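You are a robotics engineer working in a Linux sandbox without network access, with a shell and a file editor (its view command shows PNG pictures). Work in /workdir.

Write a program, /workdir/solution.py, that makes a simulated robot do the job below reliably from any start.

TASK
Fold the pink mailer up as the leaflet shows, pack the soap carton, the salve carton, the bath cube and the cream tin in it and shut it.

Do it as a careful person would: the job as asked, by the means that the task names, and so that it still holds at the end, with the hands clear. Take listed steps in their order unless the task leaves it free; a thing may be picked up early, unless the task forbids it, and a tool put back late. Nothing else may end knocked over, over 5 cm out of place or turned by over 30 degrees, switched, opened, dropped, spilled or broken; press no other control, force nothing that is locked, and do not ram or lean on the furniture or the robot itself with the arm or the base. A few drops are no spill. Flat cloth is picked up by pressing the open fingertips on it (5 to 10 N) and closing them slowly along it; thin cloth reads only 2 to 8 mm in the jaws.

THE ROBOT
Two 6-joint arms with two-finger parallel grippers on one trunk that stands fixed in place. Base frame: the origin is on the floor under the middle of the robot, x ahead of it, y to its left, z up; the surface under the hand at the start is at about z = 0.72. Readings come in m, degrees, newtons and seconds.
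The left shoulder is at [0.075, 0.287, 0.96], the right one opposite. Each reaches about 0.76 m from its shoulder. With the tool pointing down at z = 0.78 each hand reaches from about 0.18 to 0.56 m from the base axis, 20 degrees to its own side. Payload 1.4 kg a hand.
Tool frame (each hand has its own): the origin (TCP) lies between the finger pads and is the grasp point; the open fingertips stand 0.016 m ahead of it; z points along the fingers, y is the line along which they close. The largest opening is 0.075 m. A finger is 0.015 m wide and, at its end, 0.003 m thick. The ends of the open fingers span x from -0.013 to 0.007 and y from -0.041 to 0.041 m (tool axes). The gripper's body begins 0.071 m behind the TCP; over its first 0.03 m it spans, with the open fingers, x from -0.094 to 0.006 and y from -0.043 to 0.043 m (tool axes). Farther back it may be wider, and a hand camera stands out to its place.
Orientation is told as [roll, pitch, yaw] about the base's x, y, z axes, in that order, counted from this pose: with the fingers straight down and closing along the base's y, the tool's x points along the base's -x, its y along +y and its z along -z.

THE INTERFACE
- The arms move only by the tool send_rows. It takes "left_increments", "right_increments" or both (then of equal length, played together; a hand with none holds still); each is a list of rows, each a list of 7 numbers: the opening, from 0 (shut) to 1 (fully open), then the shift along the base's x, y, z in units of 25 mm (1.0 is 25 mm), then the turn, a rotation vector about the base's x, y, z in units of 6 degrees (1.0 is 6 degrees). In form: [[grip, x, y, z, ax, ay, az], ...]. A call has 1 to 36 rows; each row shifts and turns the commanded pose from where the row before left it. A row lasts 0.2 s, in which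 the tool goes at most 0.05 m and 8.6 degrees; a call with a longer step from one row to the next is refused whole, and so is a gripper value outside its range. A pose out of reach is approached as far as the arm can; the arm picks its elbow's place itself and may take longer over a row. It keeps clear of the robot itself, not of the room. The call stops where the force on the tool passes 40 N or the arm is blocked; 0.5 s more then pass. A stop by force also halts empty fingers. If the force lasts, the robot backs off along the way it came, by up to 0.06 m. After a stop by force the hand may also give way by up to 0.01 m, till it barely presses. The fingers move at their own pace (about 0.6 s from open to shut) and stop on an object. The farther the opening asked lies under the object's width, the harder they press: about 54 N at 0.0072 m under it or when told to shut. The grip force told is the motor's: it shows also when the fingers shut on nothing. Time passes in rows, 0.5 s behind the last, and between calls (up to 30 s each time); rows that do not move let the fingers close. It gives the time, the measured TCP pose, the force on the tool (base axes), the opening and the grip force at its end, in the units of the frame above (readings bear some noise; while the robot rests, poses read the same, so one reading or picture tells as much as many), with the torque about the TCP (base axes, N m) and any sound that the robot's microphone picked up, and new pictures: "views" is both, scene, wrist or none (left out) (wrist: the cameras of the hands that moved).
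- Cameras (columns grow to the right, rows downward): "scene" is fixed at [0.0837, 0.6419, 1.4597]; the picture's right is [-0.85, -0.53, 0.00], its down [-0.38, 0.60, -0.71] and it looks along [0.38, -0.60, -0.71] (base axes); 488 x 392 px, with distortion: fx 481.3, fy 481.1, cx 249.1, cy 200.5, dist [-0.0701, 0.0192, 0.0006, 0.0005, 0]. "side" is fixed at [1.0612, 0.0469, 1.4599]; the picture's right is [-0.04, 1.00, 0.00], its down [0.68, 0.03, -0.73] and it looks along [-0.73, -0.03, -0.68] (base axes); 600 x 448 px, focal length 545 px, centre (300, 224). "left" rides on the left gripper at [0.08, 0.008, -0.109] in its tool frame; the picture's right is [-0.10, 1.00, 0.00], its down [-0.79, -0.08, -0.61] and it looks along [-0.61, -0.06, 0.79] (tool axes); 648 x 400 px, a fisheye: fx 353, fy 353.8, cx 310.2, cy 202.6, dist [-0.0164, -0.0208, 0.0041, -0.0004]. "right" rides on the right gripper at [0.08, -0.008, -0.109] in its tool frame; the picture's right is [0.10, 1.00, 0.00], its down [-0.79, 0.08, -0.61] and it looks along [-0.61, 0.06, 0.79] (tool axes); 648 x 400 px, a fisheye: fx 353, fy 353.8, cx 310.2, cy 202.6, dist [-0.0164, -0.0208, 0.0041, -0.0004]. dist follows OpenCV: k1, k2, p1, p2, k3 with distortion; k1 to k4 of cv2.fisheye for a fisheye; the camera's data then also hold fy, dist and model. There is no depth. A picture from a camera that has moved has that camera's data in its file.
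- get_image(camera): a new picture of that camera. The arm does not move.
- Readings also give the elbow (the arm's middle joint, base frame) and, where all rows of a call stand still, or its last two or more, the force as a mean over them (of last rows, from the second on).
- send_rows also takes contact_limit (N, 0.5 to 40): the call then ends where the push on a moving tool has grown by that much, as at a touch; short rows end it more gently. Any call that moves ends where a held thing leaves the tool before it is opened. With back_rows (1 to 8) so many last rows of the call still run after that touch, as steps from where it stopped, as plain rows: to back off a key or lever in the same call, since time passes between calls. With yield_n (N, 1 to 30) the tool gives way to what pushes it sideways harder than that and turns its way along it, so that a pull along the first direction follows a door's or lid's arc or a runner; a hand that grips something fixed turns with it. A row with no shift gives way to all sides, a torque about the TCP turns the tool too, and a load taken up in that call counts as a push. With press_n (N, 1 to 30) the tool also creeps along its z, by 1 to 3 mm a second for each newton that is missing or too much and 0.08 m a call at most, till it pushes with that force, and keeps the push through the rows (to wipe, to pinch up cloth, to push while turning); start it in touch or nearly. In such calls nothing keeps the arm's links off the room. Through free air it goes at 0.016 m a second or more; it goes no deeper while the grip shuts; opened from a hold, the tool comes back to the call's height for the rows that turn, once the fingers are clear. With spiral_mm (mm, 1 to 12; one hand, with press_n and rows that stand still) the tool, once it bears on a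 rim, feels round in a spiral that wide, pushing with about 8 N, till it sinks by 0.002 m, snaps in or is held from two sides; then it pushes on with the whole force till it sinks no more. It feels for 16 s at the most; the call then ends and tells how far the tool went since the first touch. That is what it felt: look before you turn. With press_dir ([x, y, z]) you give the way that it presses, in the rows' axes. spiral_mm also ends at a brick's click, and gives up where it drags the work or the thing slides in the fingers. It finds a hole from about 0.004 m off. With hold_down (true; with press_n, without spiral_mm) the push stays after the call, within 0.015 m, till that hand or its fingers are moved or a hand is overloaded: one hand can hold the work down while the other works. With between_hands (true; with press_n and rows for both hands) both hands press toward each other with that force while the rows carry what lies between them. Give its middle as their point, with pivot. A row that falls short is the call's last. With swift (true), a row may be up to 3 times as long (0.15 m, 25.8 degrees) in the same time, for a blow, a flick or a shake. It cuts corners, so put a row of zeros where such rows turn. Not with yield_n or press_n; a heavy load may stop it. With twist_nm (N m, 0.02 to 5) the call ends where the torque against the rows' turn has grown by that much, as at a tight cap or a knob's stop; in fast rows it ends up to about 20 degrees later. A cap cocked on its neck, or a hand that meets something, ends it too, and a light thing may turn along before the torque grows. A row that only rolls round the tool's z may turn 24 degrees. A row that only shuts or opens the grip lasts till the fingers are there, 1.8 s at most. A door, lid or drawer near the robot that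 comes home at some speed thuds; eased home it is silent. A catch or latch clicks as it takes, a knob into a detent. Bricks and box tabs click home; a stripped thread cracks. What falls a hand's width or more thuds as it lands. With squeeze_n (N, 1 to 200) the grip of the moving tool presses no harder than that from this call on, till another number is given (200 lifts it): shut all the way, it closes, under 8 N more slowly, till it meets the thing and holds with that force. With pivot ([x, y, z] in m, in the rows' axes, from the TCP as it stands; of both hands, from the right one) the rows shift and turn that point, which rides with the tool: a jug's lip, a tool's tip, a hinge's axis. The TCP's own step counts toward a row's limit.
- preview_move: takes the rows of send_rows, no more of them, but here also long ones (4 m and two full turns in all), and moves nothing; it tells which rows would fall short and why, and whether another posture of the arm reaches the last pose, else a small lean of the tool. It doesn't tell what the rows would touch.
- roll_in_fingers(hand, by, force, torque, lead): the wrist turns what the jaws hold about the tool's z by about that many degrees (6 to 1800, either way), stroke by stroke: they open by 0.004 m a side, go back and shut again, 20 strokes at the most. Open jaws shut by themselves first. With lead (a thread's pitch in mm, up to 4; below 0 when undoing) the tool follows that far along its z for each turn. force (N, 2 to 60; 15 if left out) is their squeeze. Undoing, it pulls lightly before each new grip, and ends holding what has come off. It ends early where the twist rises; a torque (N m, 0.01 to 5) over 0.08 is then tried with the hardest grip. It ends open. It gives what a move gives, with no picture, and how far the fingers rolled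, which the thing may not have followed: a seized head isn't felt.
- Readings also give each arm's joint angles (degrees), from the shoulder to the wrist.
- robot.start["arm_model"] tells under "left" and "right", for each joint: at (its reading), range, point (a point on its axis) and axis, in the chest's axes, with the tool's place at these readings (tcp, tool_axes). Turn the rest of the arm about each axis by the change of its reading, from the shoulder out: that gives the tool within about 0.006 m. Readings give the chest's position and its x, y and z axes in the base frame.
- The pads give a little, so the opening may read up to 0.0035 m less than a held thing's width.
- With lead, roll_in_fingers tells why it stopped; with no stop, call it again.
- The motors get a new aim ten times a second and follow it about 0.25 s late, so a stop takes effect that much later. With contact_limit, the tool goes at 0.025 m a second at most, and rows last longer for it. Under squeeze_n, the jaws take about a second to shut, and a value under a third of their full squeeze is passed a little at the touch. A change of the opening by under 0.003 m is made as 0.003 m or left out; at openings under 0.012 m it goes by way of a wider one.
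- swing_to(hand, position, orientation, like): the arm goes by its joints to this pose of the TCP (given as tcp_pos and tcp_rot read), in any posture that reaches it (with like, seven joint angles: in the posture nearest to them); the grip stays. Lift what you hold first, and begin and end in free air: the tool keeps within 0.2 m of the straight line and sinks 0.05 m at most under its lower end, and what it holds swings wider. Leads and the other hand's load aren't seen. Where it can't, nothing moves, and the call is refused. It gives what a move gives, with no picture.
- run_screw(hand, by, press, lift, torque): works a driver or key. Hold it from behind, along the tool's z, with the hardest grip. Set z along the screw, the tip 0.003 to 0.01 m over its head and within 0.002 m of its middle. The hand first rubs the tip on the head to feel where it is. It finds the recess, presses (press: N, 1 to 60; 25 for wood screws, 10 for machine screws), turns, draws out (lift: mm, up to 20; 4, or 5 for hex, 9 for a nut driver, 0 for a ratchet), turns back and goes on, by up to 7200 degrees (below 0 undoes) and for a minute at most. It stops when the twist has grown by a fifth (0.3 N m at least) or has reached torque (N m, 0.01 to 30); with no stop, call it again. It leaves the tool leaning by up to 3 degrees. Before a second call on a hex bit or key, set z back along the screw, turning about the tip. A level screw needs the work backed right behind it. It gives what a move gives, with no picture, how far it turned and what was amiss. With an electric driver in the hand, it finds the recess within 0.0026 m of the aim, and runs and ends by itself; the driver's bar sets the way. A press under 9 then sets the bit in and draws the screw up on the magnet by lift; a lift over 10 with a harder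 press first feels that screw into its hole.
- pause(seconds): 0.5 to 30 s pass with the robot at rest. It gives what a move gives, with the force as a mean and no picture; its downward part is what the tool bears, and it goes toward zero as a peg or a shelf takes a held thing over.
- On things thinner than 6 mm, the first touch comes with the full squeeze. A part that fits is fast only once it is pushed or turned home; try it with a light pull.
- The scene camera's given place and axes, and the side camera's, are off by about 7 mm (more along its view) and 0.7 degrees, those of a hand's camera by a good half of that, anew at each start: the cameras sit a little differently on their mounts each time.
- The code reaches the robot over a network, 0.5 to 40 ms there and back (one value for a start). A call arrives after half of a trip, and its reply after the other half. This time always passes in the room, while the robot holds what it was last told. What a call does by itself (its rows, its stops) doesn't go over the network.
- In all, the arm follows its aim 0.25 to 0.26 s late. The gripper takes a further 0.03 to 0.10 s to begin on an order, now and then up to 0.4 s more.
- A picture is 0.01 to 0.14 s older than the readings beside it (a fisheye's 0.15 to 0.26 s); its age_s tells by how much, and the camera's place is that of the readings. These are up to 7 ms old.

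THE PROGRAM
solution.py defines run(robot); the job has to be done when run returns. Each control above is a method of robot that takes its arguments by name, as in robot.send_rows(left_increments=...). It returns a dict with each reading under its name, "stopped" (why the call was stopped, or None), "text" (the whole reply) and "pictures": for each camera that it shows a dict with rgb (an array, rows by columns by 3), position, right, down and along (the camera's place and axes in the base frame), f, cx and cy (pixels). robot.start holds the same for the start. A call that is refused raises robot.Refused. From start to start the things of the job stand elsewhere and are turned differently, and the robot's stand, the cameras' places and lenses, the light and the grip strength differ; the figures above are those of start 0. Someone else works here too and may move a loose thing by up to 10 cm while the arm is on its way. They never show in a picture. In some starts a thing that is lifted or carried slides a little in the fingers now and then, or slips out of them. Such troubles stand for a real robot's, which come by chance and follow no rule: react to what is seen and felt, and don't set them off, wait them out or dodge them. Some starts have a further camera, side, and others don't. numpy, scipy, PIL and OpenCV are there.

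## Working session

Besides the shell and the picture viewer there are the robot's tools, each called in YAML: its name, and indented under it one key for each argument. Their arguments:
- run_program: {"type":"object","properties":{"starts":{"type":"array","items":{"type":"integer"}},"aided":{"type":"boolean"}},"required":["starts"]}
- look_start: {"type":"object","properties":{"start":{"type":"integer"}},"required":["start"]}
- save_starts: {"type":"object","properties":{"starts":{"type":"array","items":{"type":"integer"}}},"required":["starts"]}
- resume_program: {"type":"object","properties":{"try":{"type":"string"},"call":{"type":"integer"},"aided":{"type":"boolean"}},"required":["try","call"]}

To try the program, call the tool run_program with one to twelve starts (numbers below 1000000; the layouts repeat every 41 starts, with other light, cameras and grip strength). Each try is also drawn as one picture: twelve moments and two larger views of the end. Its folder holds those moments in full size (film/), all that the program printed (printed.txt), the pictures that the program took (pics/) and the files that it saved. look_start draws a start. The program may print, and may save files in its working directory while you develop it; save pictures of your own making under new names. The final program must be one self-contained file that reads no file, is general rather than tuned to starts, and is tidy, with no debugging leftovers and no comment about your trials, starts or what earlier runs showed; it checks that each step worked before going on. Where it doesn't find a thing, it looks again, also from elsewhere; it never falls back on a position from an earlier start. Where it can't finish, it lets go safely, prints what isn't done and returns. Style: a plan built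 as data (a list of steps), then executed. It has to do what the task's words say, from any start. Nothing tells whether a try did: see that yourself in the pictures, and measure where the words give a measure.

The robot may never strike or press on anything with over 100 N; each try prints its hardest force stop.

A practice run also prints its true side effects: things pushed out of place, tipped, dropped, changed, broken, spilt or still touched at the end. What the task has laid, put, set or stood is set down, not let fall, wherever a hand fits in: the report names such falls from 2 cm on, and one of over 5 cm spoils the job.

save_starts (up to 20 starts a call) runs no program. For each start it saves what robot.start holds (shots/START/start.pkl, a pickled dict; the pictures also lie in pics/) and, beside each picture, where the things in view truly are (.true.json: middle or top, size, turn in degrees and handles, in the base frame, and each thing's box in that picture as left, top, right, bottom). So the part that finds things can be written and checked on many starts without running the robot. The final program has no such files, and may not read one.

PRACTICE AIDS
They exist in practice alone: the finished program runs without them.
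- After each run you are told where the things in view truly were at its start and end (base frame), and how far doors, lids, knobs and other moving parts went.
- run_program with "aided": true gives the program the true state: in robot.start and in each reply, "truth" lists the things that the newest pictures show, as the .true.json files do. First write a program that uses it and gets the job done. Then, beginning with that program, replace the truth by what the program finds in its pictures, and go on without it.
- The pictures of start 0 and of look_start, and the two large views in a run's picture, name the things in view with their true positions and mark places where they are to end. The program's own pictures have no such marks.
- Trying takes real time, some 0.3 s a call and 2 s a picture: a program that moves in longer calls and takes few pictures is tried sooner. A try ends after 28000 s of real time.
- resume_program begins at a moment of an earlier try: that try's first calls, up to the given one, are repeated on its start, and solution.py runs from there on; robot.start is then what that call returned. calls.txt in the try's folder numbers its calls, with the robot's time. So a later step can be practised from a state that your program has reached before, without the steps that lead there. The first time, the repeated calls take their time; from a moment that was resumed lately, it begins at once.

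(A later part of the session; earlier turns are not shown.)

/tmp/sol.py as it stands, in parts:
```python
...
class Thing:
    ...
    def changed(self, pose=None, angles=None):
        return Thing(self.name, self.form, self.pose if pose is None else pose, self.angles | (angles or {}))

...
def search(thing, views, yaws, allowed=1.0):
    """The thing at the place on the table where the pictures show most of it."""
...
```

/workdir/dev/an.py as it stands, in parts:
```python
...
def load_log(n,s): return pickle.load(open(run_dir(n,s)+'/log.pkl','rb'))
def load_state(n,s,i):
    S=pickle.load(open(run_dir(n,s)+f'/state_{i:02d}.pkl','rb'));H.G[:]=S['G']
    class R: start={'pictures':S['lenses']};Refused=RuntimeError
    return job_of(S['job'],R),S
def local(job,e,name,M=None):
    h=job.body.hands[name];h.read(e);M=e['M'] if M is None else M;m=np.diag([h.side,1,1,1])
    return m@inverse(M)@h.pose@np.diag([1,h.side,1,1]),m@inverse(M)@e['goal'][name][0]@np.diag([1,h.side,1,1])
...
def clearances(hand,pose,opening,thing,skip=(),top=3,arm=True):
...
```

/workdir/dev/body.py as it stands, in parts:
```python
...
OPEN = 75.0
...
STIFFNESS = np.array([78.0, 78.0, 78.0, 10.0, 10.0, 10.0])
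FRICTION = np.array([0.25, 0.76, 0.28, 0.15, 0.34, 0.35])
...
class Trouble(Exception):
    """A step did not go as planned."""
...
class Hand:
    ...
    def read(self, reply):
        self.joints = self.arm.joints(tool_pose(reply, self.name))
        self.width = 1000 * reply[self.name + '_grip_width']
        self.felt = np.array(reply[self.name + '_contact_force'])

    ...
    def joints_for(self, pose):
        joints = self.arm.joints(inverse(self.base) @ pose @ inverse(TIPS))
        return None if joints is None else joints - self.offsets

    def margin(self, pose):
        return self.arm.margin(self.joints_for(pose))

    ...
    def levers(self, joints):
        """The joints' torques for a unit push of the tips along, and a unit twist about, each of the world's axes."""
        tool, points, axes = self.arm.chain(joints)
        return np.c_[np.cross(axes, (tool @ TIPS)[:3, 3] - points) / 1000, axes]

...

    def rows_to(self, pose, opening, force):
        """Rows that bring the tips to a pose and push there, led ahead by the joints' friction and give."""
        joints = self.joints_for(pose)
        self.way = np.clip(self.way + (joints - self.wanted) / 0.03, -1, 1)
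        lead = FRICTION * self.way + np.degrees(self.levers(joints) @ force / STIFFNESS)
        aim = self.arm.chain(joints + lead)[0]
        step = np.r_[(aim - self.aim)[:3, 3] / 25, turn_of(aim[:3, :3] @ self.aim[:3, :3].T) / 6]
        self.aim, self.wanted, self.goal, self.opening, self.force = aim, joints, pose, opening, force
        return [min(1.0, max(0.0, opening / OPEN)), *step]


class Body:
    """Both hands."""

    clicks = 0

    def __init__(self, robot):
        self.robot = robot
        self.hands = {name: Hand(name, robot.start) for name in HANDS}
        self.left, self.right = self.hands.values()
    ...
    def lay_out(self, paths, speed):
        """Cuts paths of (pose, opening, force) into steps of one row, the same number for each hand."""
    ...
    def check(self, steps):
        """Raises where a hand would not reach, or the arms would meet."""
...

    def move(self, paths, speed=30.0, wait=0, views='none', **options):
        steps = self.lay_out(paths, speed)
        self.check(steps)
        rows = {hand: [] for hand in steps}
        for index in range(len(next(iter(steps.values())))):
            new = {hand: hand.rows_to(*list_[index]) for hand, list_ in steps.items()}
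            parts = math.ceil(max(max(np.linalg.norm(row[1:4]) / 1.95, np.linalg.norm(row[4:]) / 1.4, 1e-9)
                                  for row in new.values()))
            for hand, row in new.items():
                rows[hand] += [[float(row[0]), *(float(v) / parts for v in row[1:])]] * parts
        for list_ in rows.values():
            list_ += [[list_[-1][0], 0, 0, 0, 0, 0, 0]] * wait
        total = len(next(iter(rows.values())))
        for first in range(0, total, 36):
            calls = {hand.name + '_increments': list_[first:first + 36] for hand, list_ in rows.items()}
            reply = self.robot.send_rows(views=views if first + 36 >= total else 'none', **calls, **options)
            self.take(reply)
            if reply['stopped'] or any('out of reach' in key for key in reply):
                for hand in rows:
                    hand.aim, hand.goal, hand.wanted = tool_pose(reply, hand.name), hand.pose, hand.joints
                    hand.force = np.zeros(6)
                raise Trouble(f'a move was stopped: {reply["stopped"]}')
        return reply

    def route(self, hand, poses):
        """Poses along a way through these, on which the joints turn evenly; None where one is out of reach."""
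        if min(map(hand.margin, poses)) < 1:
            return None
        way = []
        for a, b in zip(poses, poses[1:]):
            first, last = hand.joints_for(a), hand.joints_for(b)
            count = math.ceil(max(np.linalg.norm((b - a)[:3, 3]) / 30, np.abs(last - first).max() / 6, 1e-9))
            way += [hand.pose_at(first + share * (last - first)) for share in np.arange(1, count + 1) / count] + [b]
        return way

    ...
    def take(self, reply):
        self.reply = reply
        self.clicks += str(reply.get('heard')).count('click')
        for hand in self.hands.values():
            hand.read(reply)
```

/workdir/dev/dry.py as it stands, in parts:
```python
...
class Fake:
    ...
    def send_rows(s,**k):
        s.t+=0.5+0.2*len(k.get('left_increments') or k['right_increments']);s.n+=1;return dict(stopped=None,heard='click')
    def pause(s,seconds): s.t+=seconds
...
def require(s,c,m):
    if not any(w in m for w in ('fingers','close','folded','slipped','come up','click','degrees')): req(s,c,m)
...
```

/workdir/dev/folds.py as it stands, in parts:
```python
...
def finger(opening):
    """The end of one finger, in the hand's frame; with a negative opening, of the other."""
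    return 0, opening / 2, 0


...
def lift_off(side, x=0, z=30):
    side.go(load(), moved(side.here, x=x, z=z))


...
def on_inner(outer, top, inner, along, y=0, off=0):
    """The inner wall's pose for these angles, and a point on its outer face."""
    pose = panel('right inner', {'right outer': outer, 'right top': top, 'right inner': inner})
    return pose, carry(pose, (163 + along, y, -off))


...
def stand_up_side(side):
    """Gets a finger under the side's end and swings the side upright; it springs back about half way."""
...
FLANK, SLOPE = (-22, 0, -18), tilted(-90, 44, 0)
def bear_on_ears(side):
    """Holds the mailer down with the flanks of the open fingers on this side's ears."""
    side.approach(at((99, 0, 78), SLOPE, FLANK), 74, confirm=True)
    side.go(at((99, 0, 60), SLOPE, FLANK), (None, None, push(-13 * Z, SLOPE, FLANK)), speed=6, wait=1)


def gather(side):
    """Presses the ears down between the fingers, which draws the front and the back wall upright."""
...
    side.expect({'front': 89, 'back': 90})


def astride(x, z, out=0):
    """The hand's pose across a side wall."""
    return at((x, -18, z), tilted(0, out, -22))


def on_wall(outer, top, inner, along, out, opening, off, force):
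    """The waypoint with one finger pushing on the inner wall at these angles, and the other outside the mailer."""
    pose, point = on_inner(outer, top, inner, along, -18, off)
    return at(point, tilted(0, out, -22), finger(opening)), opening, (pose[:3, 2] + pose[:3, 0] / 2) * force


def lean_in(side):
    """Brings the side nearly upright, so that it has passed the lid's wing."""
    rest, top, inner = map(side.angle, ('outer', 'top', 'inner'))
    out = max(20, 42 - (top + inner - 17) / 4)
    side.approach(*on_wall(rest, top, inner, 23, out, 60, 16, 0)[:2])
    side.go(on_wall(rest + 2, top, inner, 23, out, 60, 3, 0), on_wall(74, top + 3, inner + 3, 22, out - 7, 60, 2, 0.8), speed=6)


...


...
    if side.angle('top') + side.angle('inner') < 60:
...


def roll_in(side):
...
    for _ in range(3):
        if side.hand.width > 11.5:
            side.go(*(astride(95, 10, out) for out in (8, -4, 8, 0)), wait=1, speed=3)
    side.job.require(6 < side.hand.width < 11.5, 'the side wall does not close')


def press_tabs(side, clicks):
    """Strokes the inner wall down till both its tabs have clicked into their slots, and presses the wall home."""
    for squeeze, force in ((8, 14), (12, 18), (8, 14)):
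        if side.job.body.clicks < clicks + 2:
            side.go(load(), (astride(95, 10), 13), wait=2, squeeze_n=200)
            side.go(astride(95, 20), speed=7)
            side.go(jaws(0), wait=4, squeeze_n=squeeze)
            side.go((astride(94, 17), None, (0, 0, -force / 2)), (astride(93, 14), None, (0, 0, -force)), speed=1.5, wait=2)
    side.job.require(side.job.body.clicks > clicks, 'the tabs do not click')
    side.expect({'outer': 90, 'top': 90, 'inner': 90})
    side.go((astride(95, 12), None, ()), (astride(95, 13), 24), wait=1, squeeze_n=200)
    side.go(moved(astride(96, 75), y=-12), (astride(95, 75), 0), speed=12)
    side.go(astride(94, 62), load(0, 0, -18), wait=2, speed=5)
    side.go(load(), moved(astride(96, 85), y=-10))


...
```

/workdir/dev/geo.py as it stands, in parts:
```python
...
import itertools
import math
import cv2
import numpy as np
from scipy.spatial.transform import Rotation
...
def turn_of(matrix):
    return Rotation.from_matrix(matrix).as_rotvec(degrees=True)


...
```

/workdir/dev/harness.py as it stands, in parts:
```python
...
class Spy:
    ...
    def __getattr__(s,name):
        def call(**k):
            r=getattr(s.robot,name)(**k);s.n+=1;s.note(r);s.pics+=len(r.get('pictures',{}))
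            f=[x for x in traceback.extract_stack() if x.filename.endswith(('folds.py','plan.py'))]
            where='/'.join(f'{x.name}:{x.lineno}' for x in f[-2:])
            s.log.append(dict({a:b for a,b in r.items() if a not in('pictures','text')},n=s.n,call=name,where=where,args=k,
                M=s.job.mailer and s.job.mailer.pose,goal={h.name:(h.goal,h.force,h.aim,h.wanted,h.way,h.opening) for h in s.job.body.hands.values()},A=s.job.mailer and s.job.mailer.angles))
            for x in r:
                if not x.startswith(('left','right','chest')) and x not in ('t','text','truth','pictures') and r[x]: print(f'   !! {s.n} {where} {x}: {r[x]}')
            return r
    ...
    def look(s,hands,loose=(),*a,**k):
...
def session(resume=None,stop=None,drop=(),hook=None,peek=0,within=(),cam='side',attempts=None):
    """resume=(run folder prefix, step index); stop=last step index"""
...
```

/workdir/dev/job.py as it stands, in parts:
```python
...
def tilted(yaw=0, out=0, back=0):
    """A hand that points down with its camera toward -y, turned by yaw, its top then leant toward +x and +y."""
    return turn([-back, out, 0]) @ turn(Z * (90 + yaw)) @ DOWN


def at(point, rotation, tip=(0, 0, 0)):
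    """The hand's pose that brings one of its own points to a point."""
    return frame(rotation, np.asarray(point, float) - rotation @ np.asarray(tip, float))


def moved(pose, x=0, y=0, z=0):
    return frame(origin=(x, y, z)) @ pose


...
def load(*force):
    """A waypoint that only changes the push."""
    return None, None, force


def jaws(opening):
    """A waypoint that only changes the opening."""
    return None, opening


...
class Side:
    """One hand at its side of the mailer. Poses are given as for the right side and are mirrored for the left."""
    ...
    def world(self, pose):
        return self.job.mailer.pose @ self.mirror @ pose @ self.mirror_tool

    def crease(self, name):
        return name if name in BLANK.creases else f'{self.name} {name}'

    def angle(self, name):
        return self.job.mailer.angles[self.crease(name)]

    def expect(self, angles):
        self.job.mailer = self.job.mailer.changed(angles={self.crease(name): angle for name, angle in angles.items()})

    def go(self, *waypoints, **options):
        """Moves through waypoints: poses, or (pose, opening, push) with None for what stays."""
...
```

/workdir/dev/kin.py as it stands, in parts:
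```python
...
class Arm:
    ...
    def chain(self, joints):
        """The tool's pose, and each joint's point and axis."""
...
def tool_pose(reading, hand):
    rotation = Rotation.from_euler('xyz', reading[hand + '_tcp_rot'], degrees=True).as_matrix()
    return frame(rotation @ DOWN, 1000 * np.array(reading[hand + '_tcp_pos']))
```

```bash
cd /workdir; cat $(ls -d runs/* | tail -1)/out.txt
```

```text
  341 look r at [424.  -3. -91.] moved [ 1.  -0.1  0.1] ERR [0.4 0.1 0. ] | RFear 85~90 Rinner 14~13 RBear 80~88 front 76~77 back 69~69 LFear 82~86 Linner 13~13 LBear 79~88
  350 look r at [423.  -4. -91.] moved [ 0.3 -1.  -0.1] ERR [ 0.2 -0.9 -0. ] Router 41(41)
  354 look l at [425.  -3. -91.] moved [1.9 1.1 0.1] ERR [2.1 0.2 0.1]
    364 shut Rtop 57.6 Rinner 121.8 Router 90.5 front 83.3? back 66.6? w 8.7 42 [ 99.3 -24.6   5. ] box [ 4. -2. -1.] 0
    370 leant Rtop 54.8 Rinner 121.0 Router 90.4 front 83.3? back 66.6? w 13.2 2 [102.9  -2.5  13.7] box [7. 6. 3.] 1
    376 (40, 12, 0, array([ 0.6, -2.1, 16.1])) Rtop 58.7 Rinner 120.8 Router 90.5 front 83.3? back 66.6? w 9.0 33 [104.6  -5.5   7.8] box [7. 6. 3.] 0
    381 (40, 19, 0, array([-1.6, -2.4, 26.5])) Rtop 58.9 Rinner 120.6 Router 90.5 front 83.3? back 66.6? w 9.0 33 [106.9  -8.6   5.5] box [7. 6. 3.] 0
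    386 (40, 25, 0, array([-2.5, -2.4, 30.7])) Rtop 59.3 Rinner 120.2 Router 90.4 front 83.3? back 66.6? w 9.0 34 [110.1 -12.7   0.7] box [7. 6. 3.] 0
    392 leant Rtop 57.9 Rinner 120.3 Router 90.4 front 83.3? back 66.6? w 11.5 6 [102.3  15.1  12.7] box [6. 8. 4.] 0
    398 (50, 12, 0, array([-2.9, -4.8, 19.4])) Rtop 58.6 Rinner 119.9 Router 90.4 front 83.3? back 66.6? w 11.5 5 [102.8  15.1   8.5] box [6. 8. 4.] 0
    403 (50, 19, 0, array([-5.9, -6.8, 33. ])) Rtop 58.5 Rinner 119.6 Router 90.4 front 83.3? back 66.6? w 11.8 5 [105.1  10.8   1.8] box [6. 8. 4.] 0
   !! 404  stopped: stopped in row 3 (right hand): the force on the tool passed its limit at 47 N (the readings are from after the stop); the commanded pose is now the measured one
   !! 404  stops so far: 1, the hardest at 47 N
   !! 404  stopped in row 3 (right hand): the force on the tool passed its limit at 47 N (the readings are from after the stop); the commanded pose is now the measured one
STOPPED a move was stopped: stopped in row 3 (right hand): the force on the tool passed its limit at 47 N (the readings are from after the stop); the commanded pose is now the measured one
   !! 405  stops so far: 1, the hardest at 47 N
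   !! 406  stops so far: 1, the hardest at 47 N
   !! 407  stops so far: 1, the hardest at 47 N
   !! 408  stops so far: 1, the hardest at 47 N
end [6] call 408 t 746 real 209 cpu 3 pics 41
```

```bash
cd /workdir/dev; python3 - <<'EOF'
s=open('folds.py').read()
a=s.index('def roll_in');b=s.index("def press_tabs")
s=s[:a]+'''def over_fold(z, force, out=45, opening=19):
    """The waypoint with one fingertip against the outer wall at that height, and the other finger across the fold."""
    return at((99, -18, z), tilted(0, out, -22), finger(-opening)), opening, (-3, 0, -force)


def crease_top(side):
    """Bends the side over its ears and presses right on the fold, so that the top crease takes the bend."""
    if side.angle('top') + side.angle('inner') < 60:
        side.go(on_wall(90, 14, 26, 19, 35, 52, 1, 3), on_wall(90, 38, 32, 16, 40, 38, 0, 4.5), speed=5)
    side.expect({'outer': 50, 'top': 45, 'inner': 40})
    side.go(over_fold(56, 5), speed=3, wait=1)
    side.go(over_fold(49, 13), over_fold(42, 22), speed=2, wait=2)
    side.go(over_fold(43, 4), speed=2)


def roll_in(side):
    """Leads the inner wall down into the tray and squeezes the two walls together."""
    side.go(on_wall(90, 96, 38, 20, 25, 34, 0, 2.5), on_wall(90, 98, 44, 33, 6, 46, 0, 2.4), (astride(90, 18), 46, (1.5, 0, -2.5)),
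            (astride(86, 11), 40, (1.5, 0, -2)), speed=5, wait=1)
    side.go((astride(91, 12, 8), 19, (0, 0, -1)), (astride(95, 11, 3), 0, ()), wait=3, speed=1.5, squeeze_n=200)
    for _ in range(3):
        if side.hand.width > 11.5:
            side.go(*(astride(95, 10, out) for out in (8, -4, 8, 0)), wait=1, speed=3)
    side.job.require(6 < side.hand.width < 11.5, 'the side wall does not close')


'''+s[b:]
s=s.replace("    roll_in(side)\n","    crease_top(side)\n    roll_in(side)\n")
s=s.replace("side.go((at((98, 0, 56), SLOPE, FLANK), 48), (at((97, 0, 49), SLOPE, FLANK), 22), speed=1.2, wait=1)","side.go((at((98, -1, 56), SLOPE, FLANK), 48), (at((97, -3, 49), SLOPE, FLANK), 22), speed=1.2, wait=1)")
open('folds.py','w').write(s)
EOF
python3 dry.py 3; cd ..; cat > solution.py <<'EOF'
import sys; sys.path.insert(0,'/workdir/dev')
from harness import *
def hook(job,plan,spy):
    side=Side(job,'right');other=side.other
    show=lambda tag:spy.show(tag,side,('top','inner','outer','front','back'))
    stand_up_side(side);job.look([side.hand], [side.crease('outer')]);bear_on_ears(other);lean_in(side);gather(other)
    spy.peek=5;crease_top(side);spy.peek=9;roll_in(side);spy.peek=0
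    show('shut')
    for squeeze,force in ((8,14),(12,18)):
        if job.body.clicks>1: break
        side.go(load(),(astride(95, 10), 13), wait=2, squeeze_n=200);show('eased')
        side.go(astride(95, 20), speed=7)
        side.go(jaws(0), wait=4, squeeze_n=squeeze)
        side.go((astride(94, 17), None, (0, 0, -force / 2)), (astride(93, 14), None, (0, 0, -force)), speed=1.5, wait=2);show((squeeze,force))
run=session(resume=('088_start3',6),hook=hook,attempts=1,within=('roll_in','crease_top'),cam='scene side')
EOF
```

```text
3 [449. 122. -95.] 300.0 [382.  74. -64.]l [ 382.  105. -115.]l [424. -20. -92.]l 0 D Aso 1 D 2 Asa Acr D 3 4 5 6 7 8 9 10 11 12 | t 798 n 281 p 181 cpu 36
```

resume_program:
  try: "088_start3"
  call: 337
  aided: true

```text
start 3: the program ran to its end; ended at 744 s after 85 calls; force stops 0; side effects: parcel is still touched; parcel right side is still touched; parcel right inner is still touched; parcel left front ear is still touched; parcel left back ear is still touched; picture: runs/097_start3/film.png
truly, at the start (base frame, m): pink mailer middle [0.449, 0.122, 0.721], turned -95.0 degrees; soap carton middle [0.391, 0.396, 0.73], turned -108.0 degrees; pink mailer inside top [0.453, 0.121, 0.723], turned -95.0 degrees; salve carton middle [0.347, -0.232, 0.73], turned -91.0 degrees; bath cube middle [0.456, 0.406, 0.731], turned -93.0 degrees; cream tin middle [0.476, -0.248, 0.729], turned -112.0 degrees; pink mailer right front ear middle [0.356, 0.011, 0.721], turned to -0.0 degrees (shut 90.0, open 0.0); pink mailer right inner wall middle [0.431, -0.069, 0.721], turned to 0.0 degrees (shut 90.0, open 0.0); pink mailer right wall top middle [0.434, -0.037, 0.721], turned to 0.0 degrees (shut 90.0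, open 0.0); pink mailer right outer wall middle [0.437, -0.005, 0.721], turned to -0.0 degrees (shut 90.0, open 0.0); pink mailer right back ear middle [0.519, -0.004, 0.721], turned to 0.0 degrees (shut 90.0, open 0.0); pink mailer front wall middle [0.367, 0.13, 0.721], turned to 0.0 degrees (shut 90.0, open 0.0); pink mailer back wall middle [0.532, 0.114, 0.721], turned to -0.0 degrees (shut 90.0, open 0.0); pink mailer right lid wing middle [0.603, -0.002, 0.721], turned to 0.0 degrees (shut 90.0, open 0.0); pink mailer left front ear middle [0.379, 0.248, 0.721], turned to -0.0 degrees (shut 90.0, open 0.0); pink mailer lid middle [0.613, 0.106, 0.721], turned to -0.0 degrees (shut 90.0, open 0.0)
truly, at the end (base frame, m): pink mailer middle [0.419, -0.006, 0.721], turned -93.0 degrees; soap carton middle [0.353, 0.423, 0.73], turned -108.0 degrees; pink mailer inside top [0.423, -0.006, 0.723], turned -93.0 degrees; salve carton middle [0.352, -0.366, 0.73], turned -121.0 degrees; bath cube middle [0.456, 0.406, 0.731], turned -93.0 degrees; cream tin middle [0.512, -0.354, 0.729], turned -110.0 degrees; pink mailer right front ear middle [0.383, -0.099, 0.75], turned to 89.5 degrees (shut 90.0, open 0.0); pink mailer right outer wall middle [0.414, -0.104, 0.751], turned to 90.0 degrees (shut 90.0, open 0.0); pink mailer right inner wall middle [0.415, -0.098, 0.753], turned to 109.7 degrees (shut 90.0, open 0.0); pink mailer right wall top middle [0.414, -0.101, 0.781], turned to 70.4 degrees (shut 90.0, open 0.0); pink mailer left back ear middle [0.454, 0.089, 0.749], turned to 86.6 degrees (shut 90.0, open 0.0); pink mailer left front ear middle [0.393, 0.092, 0.75], turned to 87.1 degrees (shut 90.0, open 0.0); pink mailer right back ear middle [0.444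, -0.102, 0.749], turned to 89.5 degrees (shut 90.0, open 0.0); pink mailer left lid wing middle [0.477, 0.1, 0.833], turned to 0.1 degrees (shut 90.0, open 0.0); pink mailer left outer wall middle [0.426, 0.122, 0.722], turned to 0.9 degrees (shut 90.0, open 0.0); pink mailer back wall middle [0.473, -0.009, 0.751], turned to 91.5 degrees (shut 90.0, open 0.0)
truly, parts that move: pink mailer right front ear turns from 90 (shut) to 0 (open) degrees: -0 at the start, -0 to 90.1 on the way, 89.5 at the end; pink mailer right inner wall turns from 90 (shut) to 0 (open) degrees: 0 at the start, 0 to 110.6 on the way, 109.7 at the end; pink mailer right wall top turns from 90 (shut) to 0 (open) degrees: 0 at the start, -0.4 to 98.6 on the way, 70.4 at the end; pink mailer right outer wall turns from 90 (shut) to 0 (open) degrees: -0 at the start, -0 to 90.4 on the way, 90 at the end; pink mailer right back ear turns from 90 (shut) to 0 (open) degrees: 0 at the start, 0 to 90 on the way, 89.5 at the end; pink mailer front wall turns from 90 (shut) to 0 (open) degrees: 0 at the start, 0 to 86.8 on the way, 86.8 at the end; pink mailer back wall turns from 90 (shut) to 0 (open) degrees: -0 at the start, -0 to 91.5 on the way, 91.5 at the end; pink mailer right lid wing turns from 90 (shut) to 0 (open) degrees: 0 at the start, -6 to 0 on the way, -1.2 at the end
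end [6] call 422 t 743 real 176 cpu 3 pics 53
```

```bash
cd /workdir; cat $(ls -d runs/* | tail -1)/out.txt
```

```text
  341 look r at [424.  -4. -91.] moved [ 1.  -0.3  0. ] ERR [ 0.3 -0.2  0. ] | RFear 85~90 Rinner 14~13 RBear 80~88 front 76~77 back 69~69 LFear 82~86 Linner 13~13 LBear 79~88
  350 look r at [424.  -5. -91.] moved [ 0.8 -1.2 -0. ] ERR [-0.4 -0.2 -0. ] Router 42(41)
  354 look l at [426.  -4. -91.] moved [1.7 1.2 0.1] ERR [1.3 1.  0.1]
    359 crease_top:209 5/11 r [113.6 -19.5  67.9] w 53.8 RFear 89 Rinner 26 Rtop 8 Router 88 RBear 89 front 79 back 68 Rwing -6 LFear 82 Linner 13 LBear 78
    362 crease_top:209 10/11 r [ 95.3 -21.7  61.3] w 40.9 BOX [-2. -2. -1.] Rinner 37 Rtop 28 Router 90
    365 crease_top:209 11/11 r [ 90.6 -21.9  58.7] w 38.1 Rtop 38 Rwing -4
    368 crease_top:211 3/3 r [ 90.7 -21.7  61.2] w 17.9 N 4 Rinner 32 Rtop 45 LBear 82
    371 crease_top:212 5/10 r [ 92.3 -22.2  52.8] w 18.5 N 8 Rinner 36 Rtop 69 Rwing -1 LFear 84
    374 crease_top:212 10/10 r [ 93.8 -26.1  43.2] w 18.5 N 48 Rinner 39 Rtop 99
    377 crease_top:213 5/5 r [ 91.4 -21.5  50. ] w 17.1 N 41
    380 roll_in:218 9/19 r [ 90.7 -19.4  36. ] w 38.9 Rinner 37 Router 88
    383 roll_in:218 18/19 r [ 88.5 -22.5   6.6] w 40.3 Rinner 60 front 87
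    386 roll_in:218 19/19 r [ 88.3 -22.7   6.6] w 40.3
    389 roll_in:220 9/10 r [ 95.2 -23.7   8.1] w 9.0 N 50 Rinner 110 Rtop 71 back 92 LBear 84
    392 roll_in:220 10/10 r [ 95.2 -23.7   8.1] w 9.0 N 50
    398 shut Rtop 70.7 Rinner 109.5 Router 89.9 front 86.8? back 91.5 w 9.0 50 [ 95.2 -23.7   8.1] box [-2. -2. -2.] 0
    403 eased Rtop 69.5 Rinner 109.1 Router 89.8 front 86.8? back 91.5 w 12.9 0 [ 94.4 -20.2   9.4] box [-2. -2. -2.] 0
    410 (8, 14) Rtop 69.8 Rinner 110.3 Router 90.0 front 86.8? back 91.5 w 9.2 8 [ 95.4 -23.5   5.3] box [-2. -2. -2.] 0
    415 eased Rtop 69.5 Rinner 108.1 Router 89.8 front 86.8? back 91.5 w 11.5 3 [ 94.9 -21.2   6.3] box [-2. -2. -2.] 0
    422 (12, 18) Rtop 70.4 Rinner 109.7 Router 90.0 front 86.8? back 91.5 w 9.0 12 [ 96.3 -26.2   3.4] box [-2. -3. -2.] 0
end [6] call 422 t 743 real 176 cpu 3 pics 53
```

```bash
cd /workdir; cat > solution.py <<'EOF'
import sys; sys.path.insert(0,'/workdir/dev')
from harness import *
def hook(job,plan,spy):
    side=Side(job,'right');other=side.other
    show=lambda tag:spy.show(tag,side,('top','inner','outer','front','back'),cams='scene side')
    stand_up_side(side);job.look([side.hand], [side.crease('outer')]);bear_on_ears(other);lean_in(side);gather(other)
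    side.go(on_wall(90, 14, 26, 19, 35, 52, 1, 3), on_wall(90, 38, 32, 16, 40, 38, 0, 4.5), speed=5)
    side.go(over_fold(56, 5), speed=3, wait=1)
    for k in range(3):
        side.go(over_fold(49, 13), speed=2, wait=1);show(13)
        side.go(over_fold(42, 22), speed=2, wait=2);show(22)
        if job.body.clicks: break
        job.pause(6)
        side.go(over_fold(43, 4), speed=2)
        roll_in(side);show('shut')
        side.go((astride(95, 12), 24),wait=1);show('open')
        side.go(astride(95, 44), over_fold(54, 0), speed=7,wait=1);show('cocked')
    side.go(over_fold(43, 4), speed=2)
    side.go((moved(side.here,x=10,z=35),None,()),speed=8,wait=1);show('off')
    lift_off(other, x=10, z=35);job.pause(5);show('free')
run=session(resume=('088_start3',6),hook=hook,attempts=1,within=('roll_in','crease_top'),cam='scene side')
EOF
```

```text
(no output)
```

resume_program:
  try: "088_start3"
  call: 337
  aided: true

```text
start 3: the program ran to its end; ended at 724 s after 31 calls; force stops 0; side effects: none; picture: runs/098_start3/film.png
truly, at the start (base frame, m): pink mailer middle [0.449, 0.122, 0.721], turned -95.0 degrees; soap carton middle [0.391, 0.396, 0.73], turned -108.0 degrees; pink mailer inside top [0.453, 0.121, 0.723], turned -95.0 degrees; salve carton middle [0.347, -0.232, 0.73], turned -91.0 degrees; bath cube middle [0.456, 0.406, 0.731], turned -93.0 degrees; cream tin middle [0.476, -0.248, 0.729], turned -112.0 degrees; pink mailer right front ear middle [0.356, 0.011, 0.721], turned to -0.0 degrees (shut 90.0, open 0.0); pink mailer right inner wall middle [0.431, -0.069, 0.721], turned to 0.0 degrees (shut 90.0, open 0.0); pink mailer right wall top middle [0.434, -0.037, 0.721], turned to 0.0 degrees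 (shut 90.0, open 0.0); pink mailer right outer wall middle [0.437, -0.005, 0.721], turned to -0.0 degrees (shut 90.0, open 0.0); pink mailer right back ear middle [0.519, -0.004, 0.721], turned to 0.0 degrees (shut 90.0, open 0.0); pink mailer front wall middle [0.367, 0.13, 0.721], turned to 0.0 degrees (shut 90.0, open 0.0); pink mailer back wall middle [0.532, 0.114, 0.721], turned to -0.0 degrees (shut 90.0, open 0.0); pink mailer right lid wing middle [0.603, -0.002, 0.721], turned to 0.0 degrees (shut 90.0, open 0.0); pink mailer left front ear middle [0.379, 0.248, 0.721], turned to -0.0 degrees (shut 90.0, open 0.0); pink mailer lid middle [0.613, 0.106, 0.721], turned to -0.0 degrees (shut 90.0, open 0.0)
truly, at the end (base frame, m): pink mailer middle [0.423, 0.012, 0.721], turned -96.0 degrees; soap carton middle [0.353, 0.423, 0.73], turned -108.0 degrees; pink mailer inside top [0.427, 0.012, 0.723], turned -96.0 degrees; salve carton middle [0.352, -0.366, 0.73], turned -121.0 degrees; bath cube middle [0.456, 0.406, 0.731], turned -93.0 degrees; cream tin middle [0.512, -0.354, 0.729], turned -110.0 degrees; pink mailer right inner wall middle [0.41, -0.107, 0.797], turned to 21.6 degrees (shut 90.0, open 0.0); pink mailer right wall top middle [0.409, -0.122, 0.769], turned to 50.0 degrees (shut 90.0, open 0.0); pink mailer left lid wing middle [0.512, 0.111, 0.83], turned to -1.5 degrees (shut 90.0, open 0.0); pink mailer right front ear middle [0.378, -0.081, 0.752], turned to 84.7 degrees (shut 90.0, open 0.0); pink mailer right outer wall middle [0.411, -0.104, 0.744], turned to 49.8 degrees (shut 90.0, open 0.0); pink mailer tuck flap middle [0.518, 0.002, 0.905], turned to -0.0 degrees (shut 90.0, open 0.0); pink mailer lid middle [0.5, 0.004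, 0.829], turned to -0.9 degrees (shut 90.0, open 0.0); pink mailer right back ear middle [0.449, -0.09, 0.753], turned to 79.9 degrees (shut 90.0, open 0.0); pink mailer right lid wing middle [0.49, -0.104, 0.83], turned to -1.2 degrees (shut 90.0, open 0.0); pink mailer left back ear middle [0.47, 0.107, 0.753], turned to 79.2 degrees (shut 90.0, open 0.0)
truly, parts that move: pink mailer right front ear turns from 90 (shut) to 0 (open) degrees: -0 at the start, -0 to 90.6 on the way, 84.7 at the end; pink mailer right inner wall turns from 90 (shut) to 0 (open) degrees: 0 at the start, 0 to 37.3 on the way, 21.6 at the end; pink mailer right wall top turns from 90 (shut) to 0 (open) degrees: 0 at the start, -0.4 to 95.9 on the way, 50 at the end; pink mailer right outer wall turns from 90 (shut) to 0 (open) degrees: -0 at the start, -0 to 90.5 on the way, 49.8 at the end; pink mailer right back ear turns from 90 (shut) to 0 (open) degrees: 0 at the start, 0 to 90.9 on the way, 79.9 at the end; pink mailer front wall turns from 90 (shut) to 0 (open) degrees: 0 at the start, 0 to 82.2 on the way, 82 at the end; pink mailer back wall turns from 90 (shut) to 0 (open) degrees: -0 at the start, -0 to 83.5 on the way, 81.6 at the end; pink mailer right lid wing turns from 90 (shut) to 0 (open) degrees: 0 at the start, -3.5 to 0 on the way, -1.2 at the end
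STOPPED a move was stopped: stopped in row 3 (right hand): the held thing left the tool; the commanded pose is now the measured one
end [6] call 368 t 724 real 98 cpu 3 pics 11
```

```bash
cd /workdir; cat $(ls -d runs/* | tail -1)/out.txt
```

```text
  341 look r at [424.  -4. -91.] moved [ 1.  -0.3  0. ] ERR [ 0.4 -0.2  0. ] | RFear 85~90 Rinner 14~13 RBear 80~88 front 76~77 back 69~69 LFear 82~86 Linner 13~13 LBear 79~88
  350 look r at [424.  -5. -91.] moved [ 1.  -1.1 -0. ] ERR [-0.1 -0.2  0. ] Router 41(41)
  354 look l at [426.  -4. -91.] moved [1.6 1.1 0.1] ERR [1.5 0.9 0.1]
    363 13 Rtop 95.9 Rinner 35.3 Router 88.1 front 80.8? back 65.9? w 19.6 4 [ 93.6 -23.8  48.4] box [-4. -2. -2.] 0
   !! 364  stopped: stopped in row 3 (right hand): the held thing left the tool; the commanded pose is now the measured one
   !! 364  stopped in row 3 (right hand): the held thing left the tool; the commanded pose is now the measured one
STOPPED a move was stopped: stopped in row 3 (right hand): the held thing left the tool; the commanded pose is now the measured one
end [6] call 368 t 724 real 98 cpu 3 pics 11
```

```bash
cd /workdir/runs; for r in 071 072 073 074 075 076 077 078 079 080; do d=$(ls -d ${r}_*|head -1); echo "== $d"; grep -oE "^[0-9]+ [a-z0-9]+ |'(front|back|top[LR])': [0-9.]+|heard.{0,30}" $d/printed.txt | tr '\n' ' ' | cut -c1-900; echo; done
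```

```text
== 071_start37
166 roll  'topR': 97.9 168 shut  'topR': 68.5 170 open  173 press  182 in  183 raise  'topR': 72.4 'topL': 8.6 185 off  'topL': 1.4 'front': 82.4 188 roll  'topL': 58.5 190 shut  'topR': 69.6 192 wiggle  'topR': 60.6 194 wiggle  196 wiggle  

== 072_start37
170 f2  172 f8  174 f14  176 f20  178 open  'topR': 73.0 

== 073_start37
168 shut  'topR': 80.3 170 ease  171 hard  'topR': 71.2 173 ease  'topR': 69.6 175 light  177 f8  179 f14  'topR': 73.8 181 f20  heard click, click 'topR': 80.2 183 open  

== 074_start37
186 press  'topR': 92.8 195 in  196 raise  'topL': 8.4 198 off  200 roll  'topL': 98.1 202 shut  204 light  205 f10  heard click, click 206 open  'topL': 79.8 209 press  'topL': 87.5 

== 075_start37
220 soap  230 bath  

== 076_start37
229 in  230 shut  231 tip  'back': 91.3 234 sweep  236 pinch  238 off  242 sweep  244 pinch  246 drop  248 sweep  250 pinch  252 off  254 off  

== 077_start37
235 trk  236 trk  237 trk  239 trk  240 trk  241 trk  243 trk  245 trk  246 trk  247 trk  249 trk  250 trk  252 trk  

== 078_start37
255 pinch  257 off  263 trk  265 trk  266 trk  267 trk  269 trk  271 trk  273 trk  275 trk  

== 079_start37
277 pinch  280 drop  283 trk  284 trk  285 trk  286 trk  287 trk  288 trk  289 trk  290 trk  291 trk  292 pinch  294 off  296 off  303 trk  305 trk  307 trk  308 trk  310 trk  311 trk  313 trk  314 trk  316 trk  317 trk  319 trk  320 trk  322 trk  323 trk  325 trk  326 trk  

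== 080_start37
280 drop  284 trk  285 trk  286 trk  287 trk  288 trk  289 trk  290 trk  291 trk  292 trk  293 trk  294 pinch  296 off  298 off  305 trk  306 trk  308 trk  309 trk  311 trk  312 trk  314 trk  315 trk  317 trk  318 trk  320 trk  321 trk  323 trk  324 trk  326 trk  327 trk  329 trk  330 trk  'front': 89.3 
```

```bash
cd /workdir/dev; cat > /tmp/t.py <<'EOF'
from an import *
job,S=load_state(88,3,6)
side=Side(job,'right');other=side.other
for y,lean in ((-18,22),(-12,28),(-20,28)):
  print(y,lean)
  for o,t,i,al,out,w in ((74,4,19,22,35,60),(90,14,26,19,35,52),(90,38,32,16,40,38),(90,98,38,6,45,19),(90,98,44,33,6,46),(90,70,110,52,0,9)):
    m=job.mailer.changed(angles={'right outer':o,'right top':t,'right inner':i,'front':88,'back':91})
    pose,point=on_inner(o,t,i,al,y);p=at(point,tilted(0,out,-lean),finger(w));W=side.world(p)
    print('  ',(o,t,i),round(side.hand.margin(W)),clearances(side.hand,W,w,m,top=4,skip=('right outer','right inner','right top','right front ear','right back ear')))
EOF
python3 - < /tmp/t.py; cat > /tmp/t.py <<'EOF'
from an import *
for n in (92,95,97,98): print(n);trace2=None;job,S=load_state(88,3,6);[print('  ',e['n'],e['where'],*[f"{name[0]} {local(job,e,name)[0][:3,3]} off {(local(job,e,name)[0]-local(job,e,name)[1])[:3,3]} w {e[name+'_grip_width']*1000:.1f} F {np.array(e[name+'_contact_force'])}" for name in ('left',)]) for e in load_log(n,3) if e['call']=='send_rows' and ('gather' in e['where'] or 'bear_on' in e['where'])]
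EOF
python3 - < /tmp/t.py
```

```text
-18 22
   (74, 4, 19) 45 Rwing:32[-70, 30, -57, 0] front:43[6, 32, 0, 0] table:49[6, -32, 0, 0] lid:52[-84, 58, -63, 0]
   (90, 14, 26) 46 Rwing:19[-84, 26, -63, 0] lid:27[-84, 54, -63, 0] tuck:27[-94, 56, -68, 0] front:37[6, 26, 0, 0]
   (90, 38, 32) 45 Rwing:8[-94, 10, -68, 0] lid:25[-94, 49, -68, 0] tuck:29[-94, 49, -68, 0] front:32[6, 19, -7, 0]
   (90, 98, 38) 43 Rwing:7[-94, 19, -68, 0] front:24[8, 10, -25, 0] lid:27[-94, 56, -68, 0] tuck:32[-94, 56, -68, 0]
   (90, 98, 44) 58 Rwing:6[-94, -35, -68, 0] lid:7[-94, 18, -68, 0] tuck:13yoke front:16[9, 23, -43, 0]
   (90, 70, 110) 61 bottom:5[6, -4, 0, 0] front:6[10, 4, -63, 0] tuck:6yoke Rwing:7[-94, -9, -68, 0]
-12 28
   (74, 4, 19) 40 Rwing:36[-70, 30, -57, 0] front:47[6, 32, 0, 0] table:49[6, -32, 0, 0] lid:57[-84, 58, -63, 0]
   (90, 14, 26) 41 Rwing:25[-84, 26, -63, 0] tuck:31[-94, 56, -68, 0] lid:32[-84, 54, -63, 0] front:41[6, 26, -7, 0]
   (90, 38, 32) 40 Rwing:15[-94, 10, -68, 0] lid:30[-84, 47, -63, 0] tuck:33[-94, 49, -68, 0] front:35[7, 19, -15, 0]
   (90, 98, 38) 39 Rwing:11[-94, 19, -68, 0] front:27[8, 18, -25, 0] lid:32[-94, 56, -68, 0] bottom:35[6, -12, 0, 0]
   (90, 98, 44) 53 Rwing:10[-94, -35, -68, 0] lid:11[-94, 18, -68, 0] front:17[9, 23, -43, 0] tuck:22[-94, 53, -88, 0]
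   (90, 70, 110) 56 front:4[10, 4, -63, 0] bottom:5[6, 6, 0, 0] table:7[6, 4, 0, 0] Rwing:12[-94, -9, -68, 0]
-20 28
   (74, 4, 19) 38 front:41[6, 32, 0, 0] Rwing:42[-70, 30, -57, 0] table:49[6, -32, 0, 0] lid:60[-84, 58, -63, 0]
   (90, 14, 26) 39 Rwing:30[-94, 0, -68, 0] front:35[6, 26, 0, 0] tuck:35[-94, 56, -68, 0] lid:38[-84, 54, -63, 0]
   (90, 38, 32) 38 Rwing:20[-94, 10, -68, 0] front:29[7, 19, -15, 0] lid:35[-94, 49, -68, 0] tuck:37[-94, 49, -68, 0]
   (90, 98, 38) 37 Rwing:18[-94, 19, -68, 0] front:20[8, 10, -25, 0] bottom:35[6, -12, 0, 0] lid:37[-94, 56, -68, 0]
   (90, 98, 44) 51 front:10[9, 23, -43, 0] Rwing:18[-94, -35, -68, 0] lid:19[-94, 18, -68, 0] table:26[6, -26, 0, 0]
   (90, 70, 110) 55 front:-0[10, 27, -57, 0] bottom:4[6, -4, 0, 0] table:7[6, 4, 0, 0] Rwing:20[-94, -9, -68, 0]
92
   351 bear_on_ears:172 l [72.4  0.6 78.1] off [ 1.7  0.6 -2.3] w 74.5 F [-0.4  0.3  1.7]
   355 bear_on_ears:173 l [73.9  2.  59.6] off [ 3.2  2.  -2.8] w 74.2 F [-0.9 -0.4 12.5]
   361 gather:178 l [73.4  0.9 47.6] off [ 4.7  0.9 -3.7] w 21.6 F [-2.4  1.5 16.4]
95
   351 bear_on_ears:172 l [72.6  0.7 78. ] off [ 1.9  0.7 -2.3] w 74.5 F [0.2 0.  1.2]
   355 bear_on_ears:173 l [74.3  2.6 59.5] off [ 3.6  2.6 -2.8] w 74.2 F [-1.4 -0.4 12.9]
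   358 gather:178 l [73.7  1.1 48. ] off [ 5.   1.1 -3.3] w 21.8 F [-3.3  1.6 16.6]
97
   351 bear_on_ears:172 l [72. -1. 78.] off [ 1.4 -1.  -2.4] w 74.5 F [-1.8  0.3  1.9]
   355 bear_on_ears:173 l [73.8  1.6 59.5] off [ 3.1  1.6 -2.9] w 74.2 F [-0.3  0.3 14.4]
   358 gather:178 l [73.8  0.9 47.8] off [ 5.1  3.9 -3.5] w 21.6 F [-1.4  2.1 15.2]
98
   351 bear_on_ears:172 l [72.   0.4 77.6] off [ 1.4  0.4 -2.8] w 74.5 F [-0.1  0.2  1.6]
   355 bear_on_ears:173 l [74.2  3.9 59.5] off [ 3.5  3.9 -2.8] w 74.2 F [-1.4 -0.7 12.8]
   358 gather:178 l [73.3  1.5 48.3] off [ 4.7  4.5 -3.1] w 21.8 F [-1.1  2.  15.2]
```

```bash
cd /workdir/dev; python3 - <<'EOF'
s=open('body.py').read()
a=s.index('    def rows_to(');b=s.index("class Body:")
s=s[:a]+'''    def aim_for(self, pose, opening, force):
        """What to tell the arm to bring the tips to a pose and push there: led ahead by the joints' friction and give."""
        joints = self.joints_for(pose)
        self.way = np.clip(self.way + (joints - self.wanted) / 0.03, -1, 1)
        lead = FRICTION * self.way + np.degrees(self.levers(joints) @ force / STIFFNESS)
        self.wanted, self.goal, self.opening, self.force = joints, pose, opening, force
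        return self.arm.chain(joints + lead)[0], min(1.0, max(0.0, float(opening) / OPEN))

    def step_to(self, aim):
        """The shift and turn to a new aim, in the units of a row."""
        step = np.r_[(aim - self.aim)[:3, 3] / 25, turn_of(aim[:3, :3] @ self.aim[:3, :3].T) / 6]
        self.aim = aim
        return step


'''+s[b:]
a=s.index('    def move(self, paths');b=s.index("    def route(")
s=s[:a]+'''    def move(self, paths, speed=30.0, wait=0, **options):
        steps = self.lay_out(paths, speed)
        self.check(steps)
        aims = [{hand: hand.aim_for(*step) for hand, step in zip(steps, together)} for together in zip(*steps.values())]
        aims += aims[-1:] * wait
        for _ in range(6):
            aims = self.play(aims, options)
            if not aims:
                return
        raise Trouble('the fingers keep catching on something')

    def play(self, aims, options):
        """Sends the aims as rows. Gives those that are left if something that open fingers only brushed has stopped them."""
        rows = []
        for index, together in enumerate(aims):
            new = {hand: (grip, hand.step_to(aim)) for hand, (aim, grip) in together.items()}
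            parts = math.ceil(max(max(np.linalg.norm(step[:3]) / 1.95, np.linalg.norm(step[3:]) / 1.4, 1e-9)
                                  for _, step in new.values()))
            rows += [(index, {hand: [grip, *(step / parts).tolist()] for hand, (grip, step) in new.items()})] * parts
        for first in range(0, len(rows), 36):
            call = rows[first:first + 36]
            reply = self.robot.send_rows(views='none', **options,
                                         **{hand.name + '_increments': [row[hand] for _, row in call] for hand in aims[0]})
            self.take(reply)
            if reply['stopped'] or any('out of reach' in key for key in reply):
                for hand in aims[0]:
                    hand.aim = tool_pose(reply, hand.name)
                lost = re.search(r'row (\\d+).*held thing left', str(reply['stopped']))
                index = call[min(int(lost[1]), len(call)) - 1][0] if lost else None
                if lost and all(grip > 0 for _, grip in aims[index].values()):
                    return aims[index:]
                for hand in aims[0]:
                    hand.goal, hand.wanted, hand.force = hand.pose, hand.joints, np.zeros(6)
                raise Trouble(f'a move was stopped: {reply["stopped"]}')
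        return []

'''+s[b:]
open('body.py','w').write(s)
s=open('geo.py').read().replace("import math\n","import math\nimport re\n");open('geo.py','w').write(s)
s=open('folds.py').read()
s=s.replace("at((x, -18, z), tilted(0, out, -22))","at((x, -11, z), tilted(0, out, -27))")
s=s.replace("on_inner(outer, top, inner, along, -18, off)\n    return at(point, tilted(0, out, -22), finger(opening))","on_inner(outer, top, inner, along, -11, off)\n    return at(point, tilted(0, out, -27), finger(opening))")
s=s.replace("at((99, -18, z), tilted(0, out, -22), finger(-opening))","at((99, -11, z), tilted(0, out, -27), finger(-opening))")
open('folds.py','w').write(s)
EOF
grep -n "views=" *.py | grep -v "^lab\|^rig\|^dry\|^harness" | head; python3 dry.py 3
```

```text
body.py:206:            reply = self.robot.send_rows(views='none', **options,
3 [449. 122. -95.] 300.0 [382.  74. -64.]l [ 382.  105. -115.]l [424. -20. -92.]l 0 D Aso 1 D 2 Asa Acr D 3 4 5 6 7 8 9 10 11 12 | t 798 n 281 p 181 cpu 38
```

resume_program:
  try: "088_start3"
  call: 337
  aided: true

```text
start 3: the program ran to its end; ended at 797 s after 86 calls; force stops 0; side effects: none; picture: runs/099_start3/film.png
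truly, at the start (base frame, m): pink mailer middle [0.449, 0.122, 0.721], turned -95.0 degrees; soap carton middle [0.391, 0.396, 0.73], turned -108.0 degrees; pink mailer inside top [0.453, 0.121, 0.723], turned -95.0 degrees; salve carton middle [0.347, -0.232, 0.73], turned -91.0 degrees; bath cube middle [0.456, 0.406, 0.731], turned -93.0 degrees; cream tin middle [0.476, -0.248, 0.729], turned -112.0 degrees; pink mailer right front ear middle [0.356, 0.011, 0.721], turned to -0.0 degrees (shut 90.0, open 0.0); pink mailer right inner wall middle [0.431, -0.069, 0.721], turned to 0.0 degrees (shut 90.0, open 0.0); pink mailer right wall top middle [0.434, -0.037, 0.721], turned to 0.0 degrees (shut 90.0, open 0.0); pink mailer right outer wall middle [0.437, -0.005, 0.721], turned to -0.0 degrees (shut 90.0, open 0.0); pink mailer right back ear middle [0.519, -0.004, 0.721], turned to 0.0 degrees (shut 90.0, open 0.0); pink mailer front wall middle [0.367, 0.13, 0.721], turned to 0.0 degrees (shut 90.0, open 0.0); pink mailer back wall middle [0.532, 0.114, 0.721], turned to -0.0 degrees (shut 90.0, open 0.0); pink mailer right lid wing middle [0.603, -0.002, 0.721], turned to 0.0 degrees (shut 90.0, open 0.0); pink mailer left front ear middle [0.379, 0.248, 0.721], turned to -0.0 degrees (shut 90.0, open 0.0); pink mailer lid middle [0.613, 0.106, 0.721], turned to -0.0 degrees (shut 90.0, open 0.0)
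truly, at the end (base frame, m): pink mailer middle [0.419, 0.013, 0.721], turned -94.0 degrees; soap carton middle [0.353, 0.423, 0.73], turned -108.0 degrees; pink mailer inside top [0.423, 0.013, 0.723], turned -94.0 degrees; salve carton middle [0.352, -0.366, 0.73], turned -121.0 degrees; bath cube middle [0.456, 0.406, 0.731], turned -93.0 degrees; cream tin middle [0.512, -0.354, 0.729], turned -110.0 degrees; pink mailer right wall top middle [0.41, -0.12, 0.77], turned to 52.4 degrees (shut 90.0, open 0.0); pink mailer right inner wall middle [0.412, -0.092, 0.78], turned to 63.4 degrees (shut 90.0, open 0.0); pink mailer right outer wall middle [0.411, -0.103, 0.744], turned to 51.5 degrees (shut 90.0, open 0.0); pink mailer lid middle [0.494, 0.008, 0.83], turned to -1.0 degrees (shut 90.0, open 0.0); pink mailer right front ear middle [0.378, -0.082, 0.752], turned to 84.7 degrees (shut 90.0, open 0.0); pink mailer tuck flap middle [0.51, 0.006, 0.906], turned to -0.0 degrees (shut 90.0, open 0.0); pink mailer right back ear middle [0.449, -0.088, 0.753], turned to 80.5 degrees (shut 90.0, open 0.0); pink mailer left lid wing middle [0.502, 0.115, 0.83], turned to 0.1 degrees (shut 90.0, open 0.0); pink mailer right lid wing middle [0.487, -0.1, 0.83], turned to -1.2 degrees (shut 90.0, open 0.0); pink mailer left back ear middle [0.463, 0.109, 0.753], turned to 79.3 degrees (shut 90.0, open 0.0)
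truly, parts that move: pink mailer right front ear turns from 90 (shut) to 0 (open) degrees: -0 at the start, -0 to 90.1 on the way, 84.7 at the end; pink mailer right inner wall turns from 90 (shut) to 0 (open) degrees: 0 at the start, 0 to 109.7 on the way, 63.4 at the end; pink mailer right wall top turns from 90 (shut) to 0 (open) degrees: 0 at the start, -0.4 to 98.3 on the way, 52.4 at the end; pink mailer right outer wall turns from 90 (shut) to 0 (open) degrees: -0 at the start, -0 to 90.4 on the way, 51.5 at the end; pink mailer right back ear turns from 90 (shut) to 0 (open) degrees: 0 at the start, 0 to 90 on the way, 80.5 at the end; pink mailer front wall turns from 90 (shut) to 0 (open) degrees: 0 at the start, 0 to 88.6 on the way, 84.8 at the end; pink mailer back wall turns from 90 (shut) to 0 (open) degrees: -0 at the start, -0 to 91.5 on the way, 79.5 at the end; pink mailer right lid wing turns from 90 (shut) to 0 (open) degrees: 0 at the start, -3.6 to 0 on the way, -1.2 at the end
end [6] call 423 t 797 real 251 cpu 4 pics 43
```

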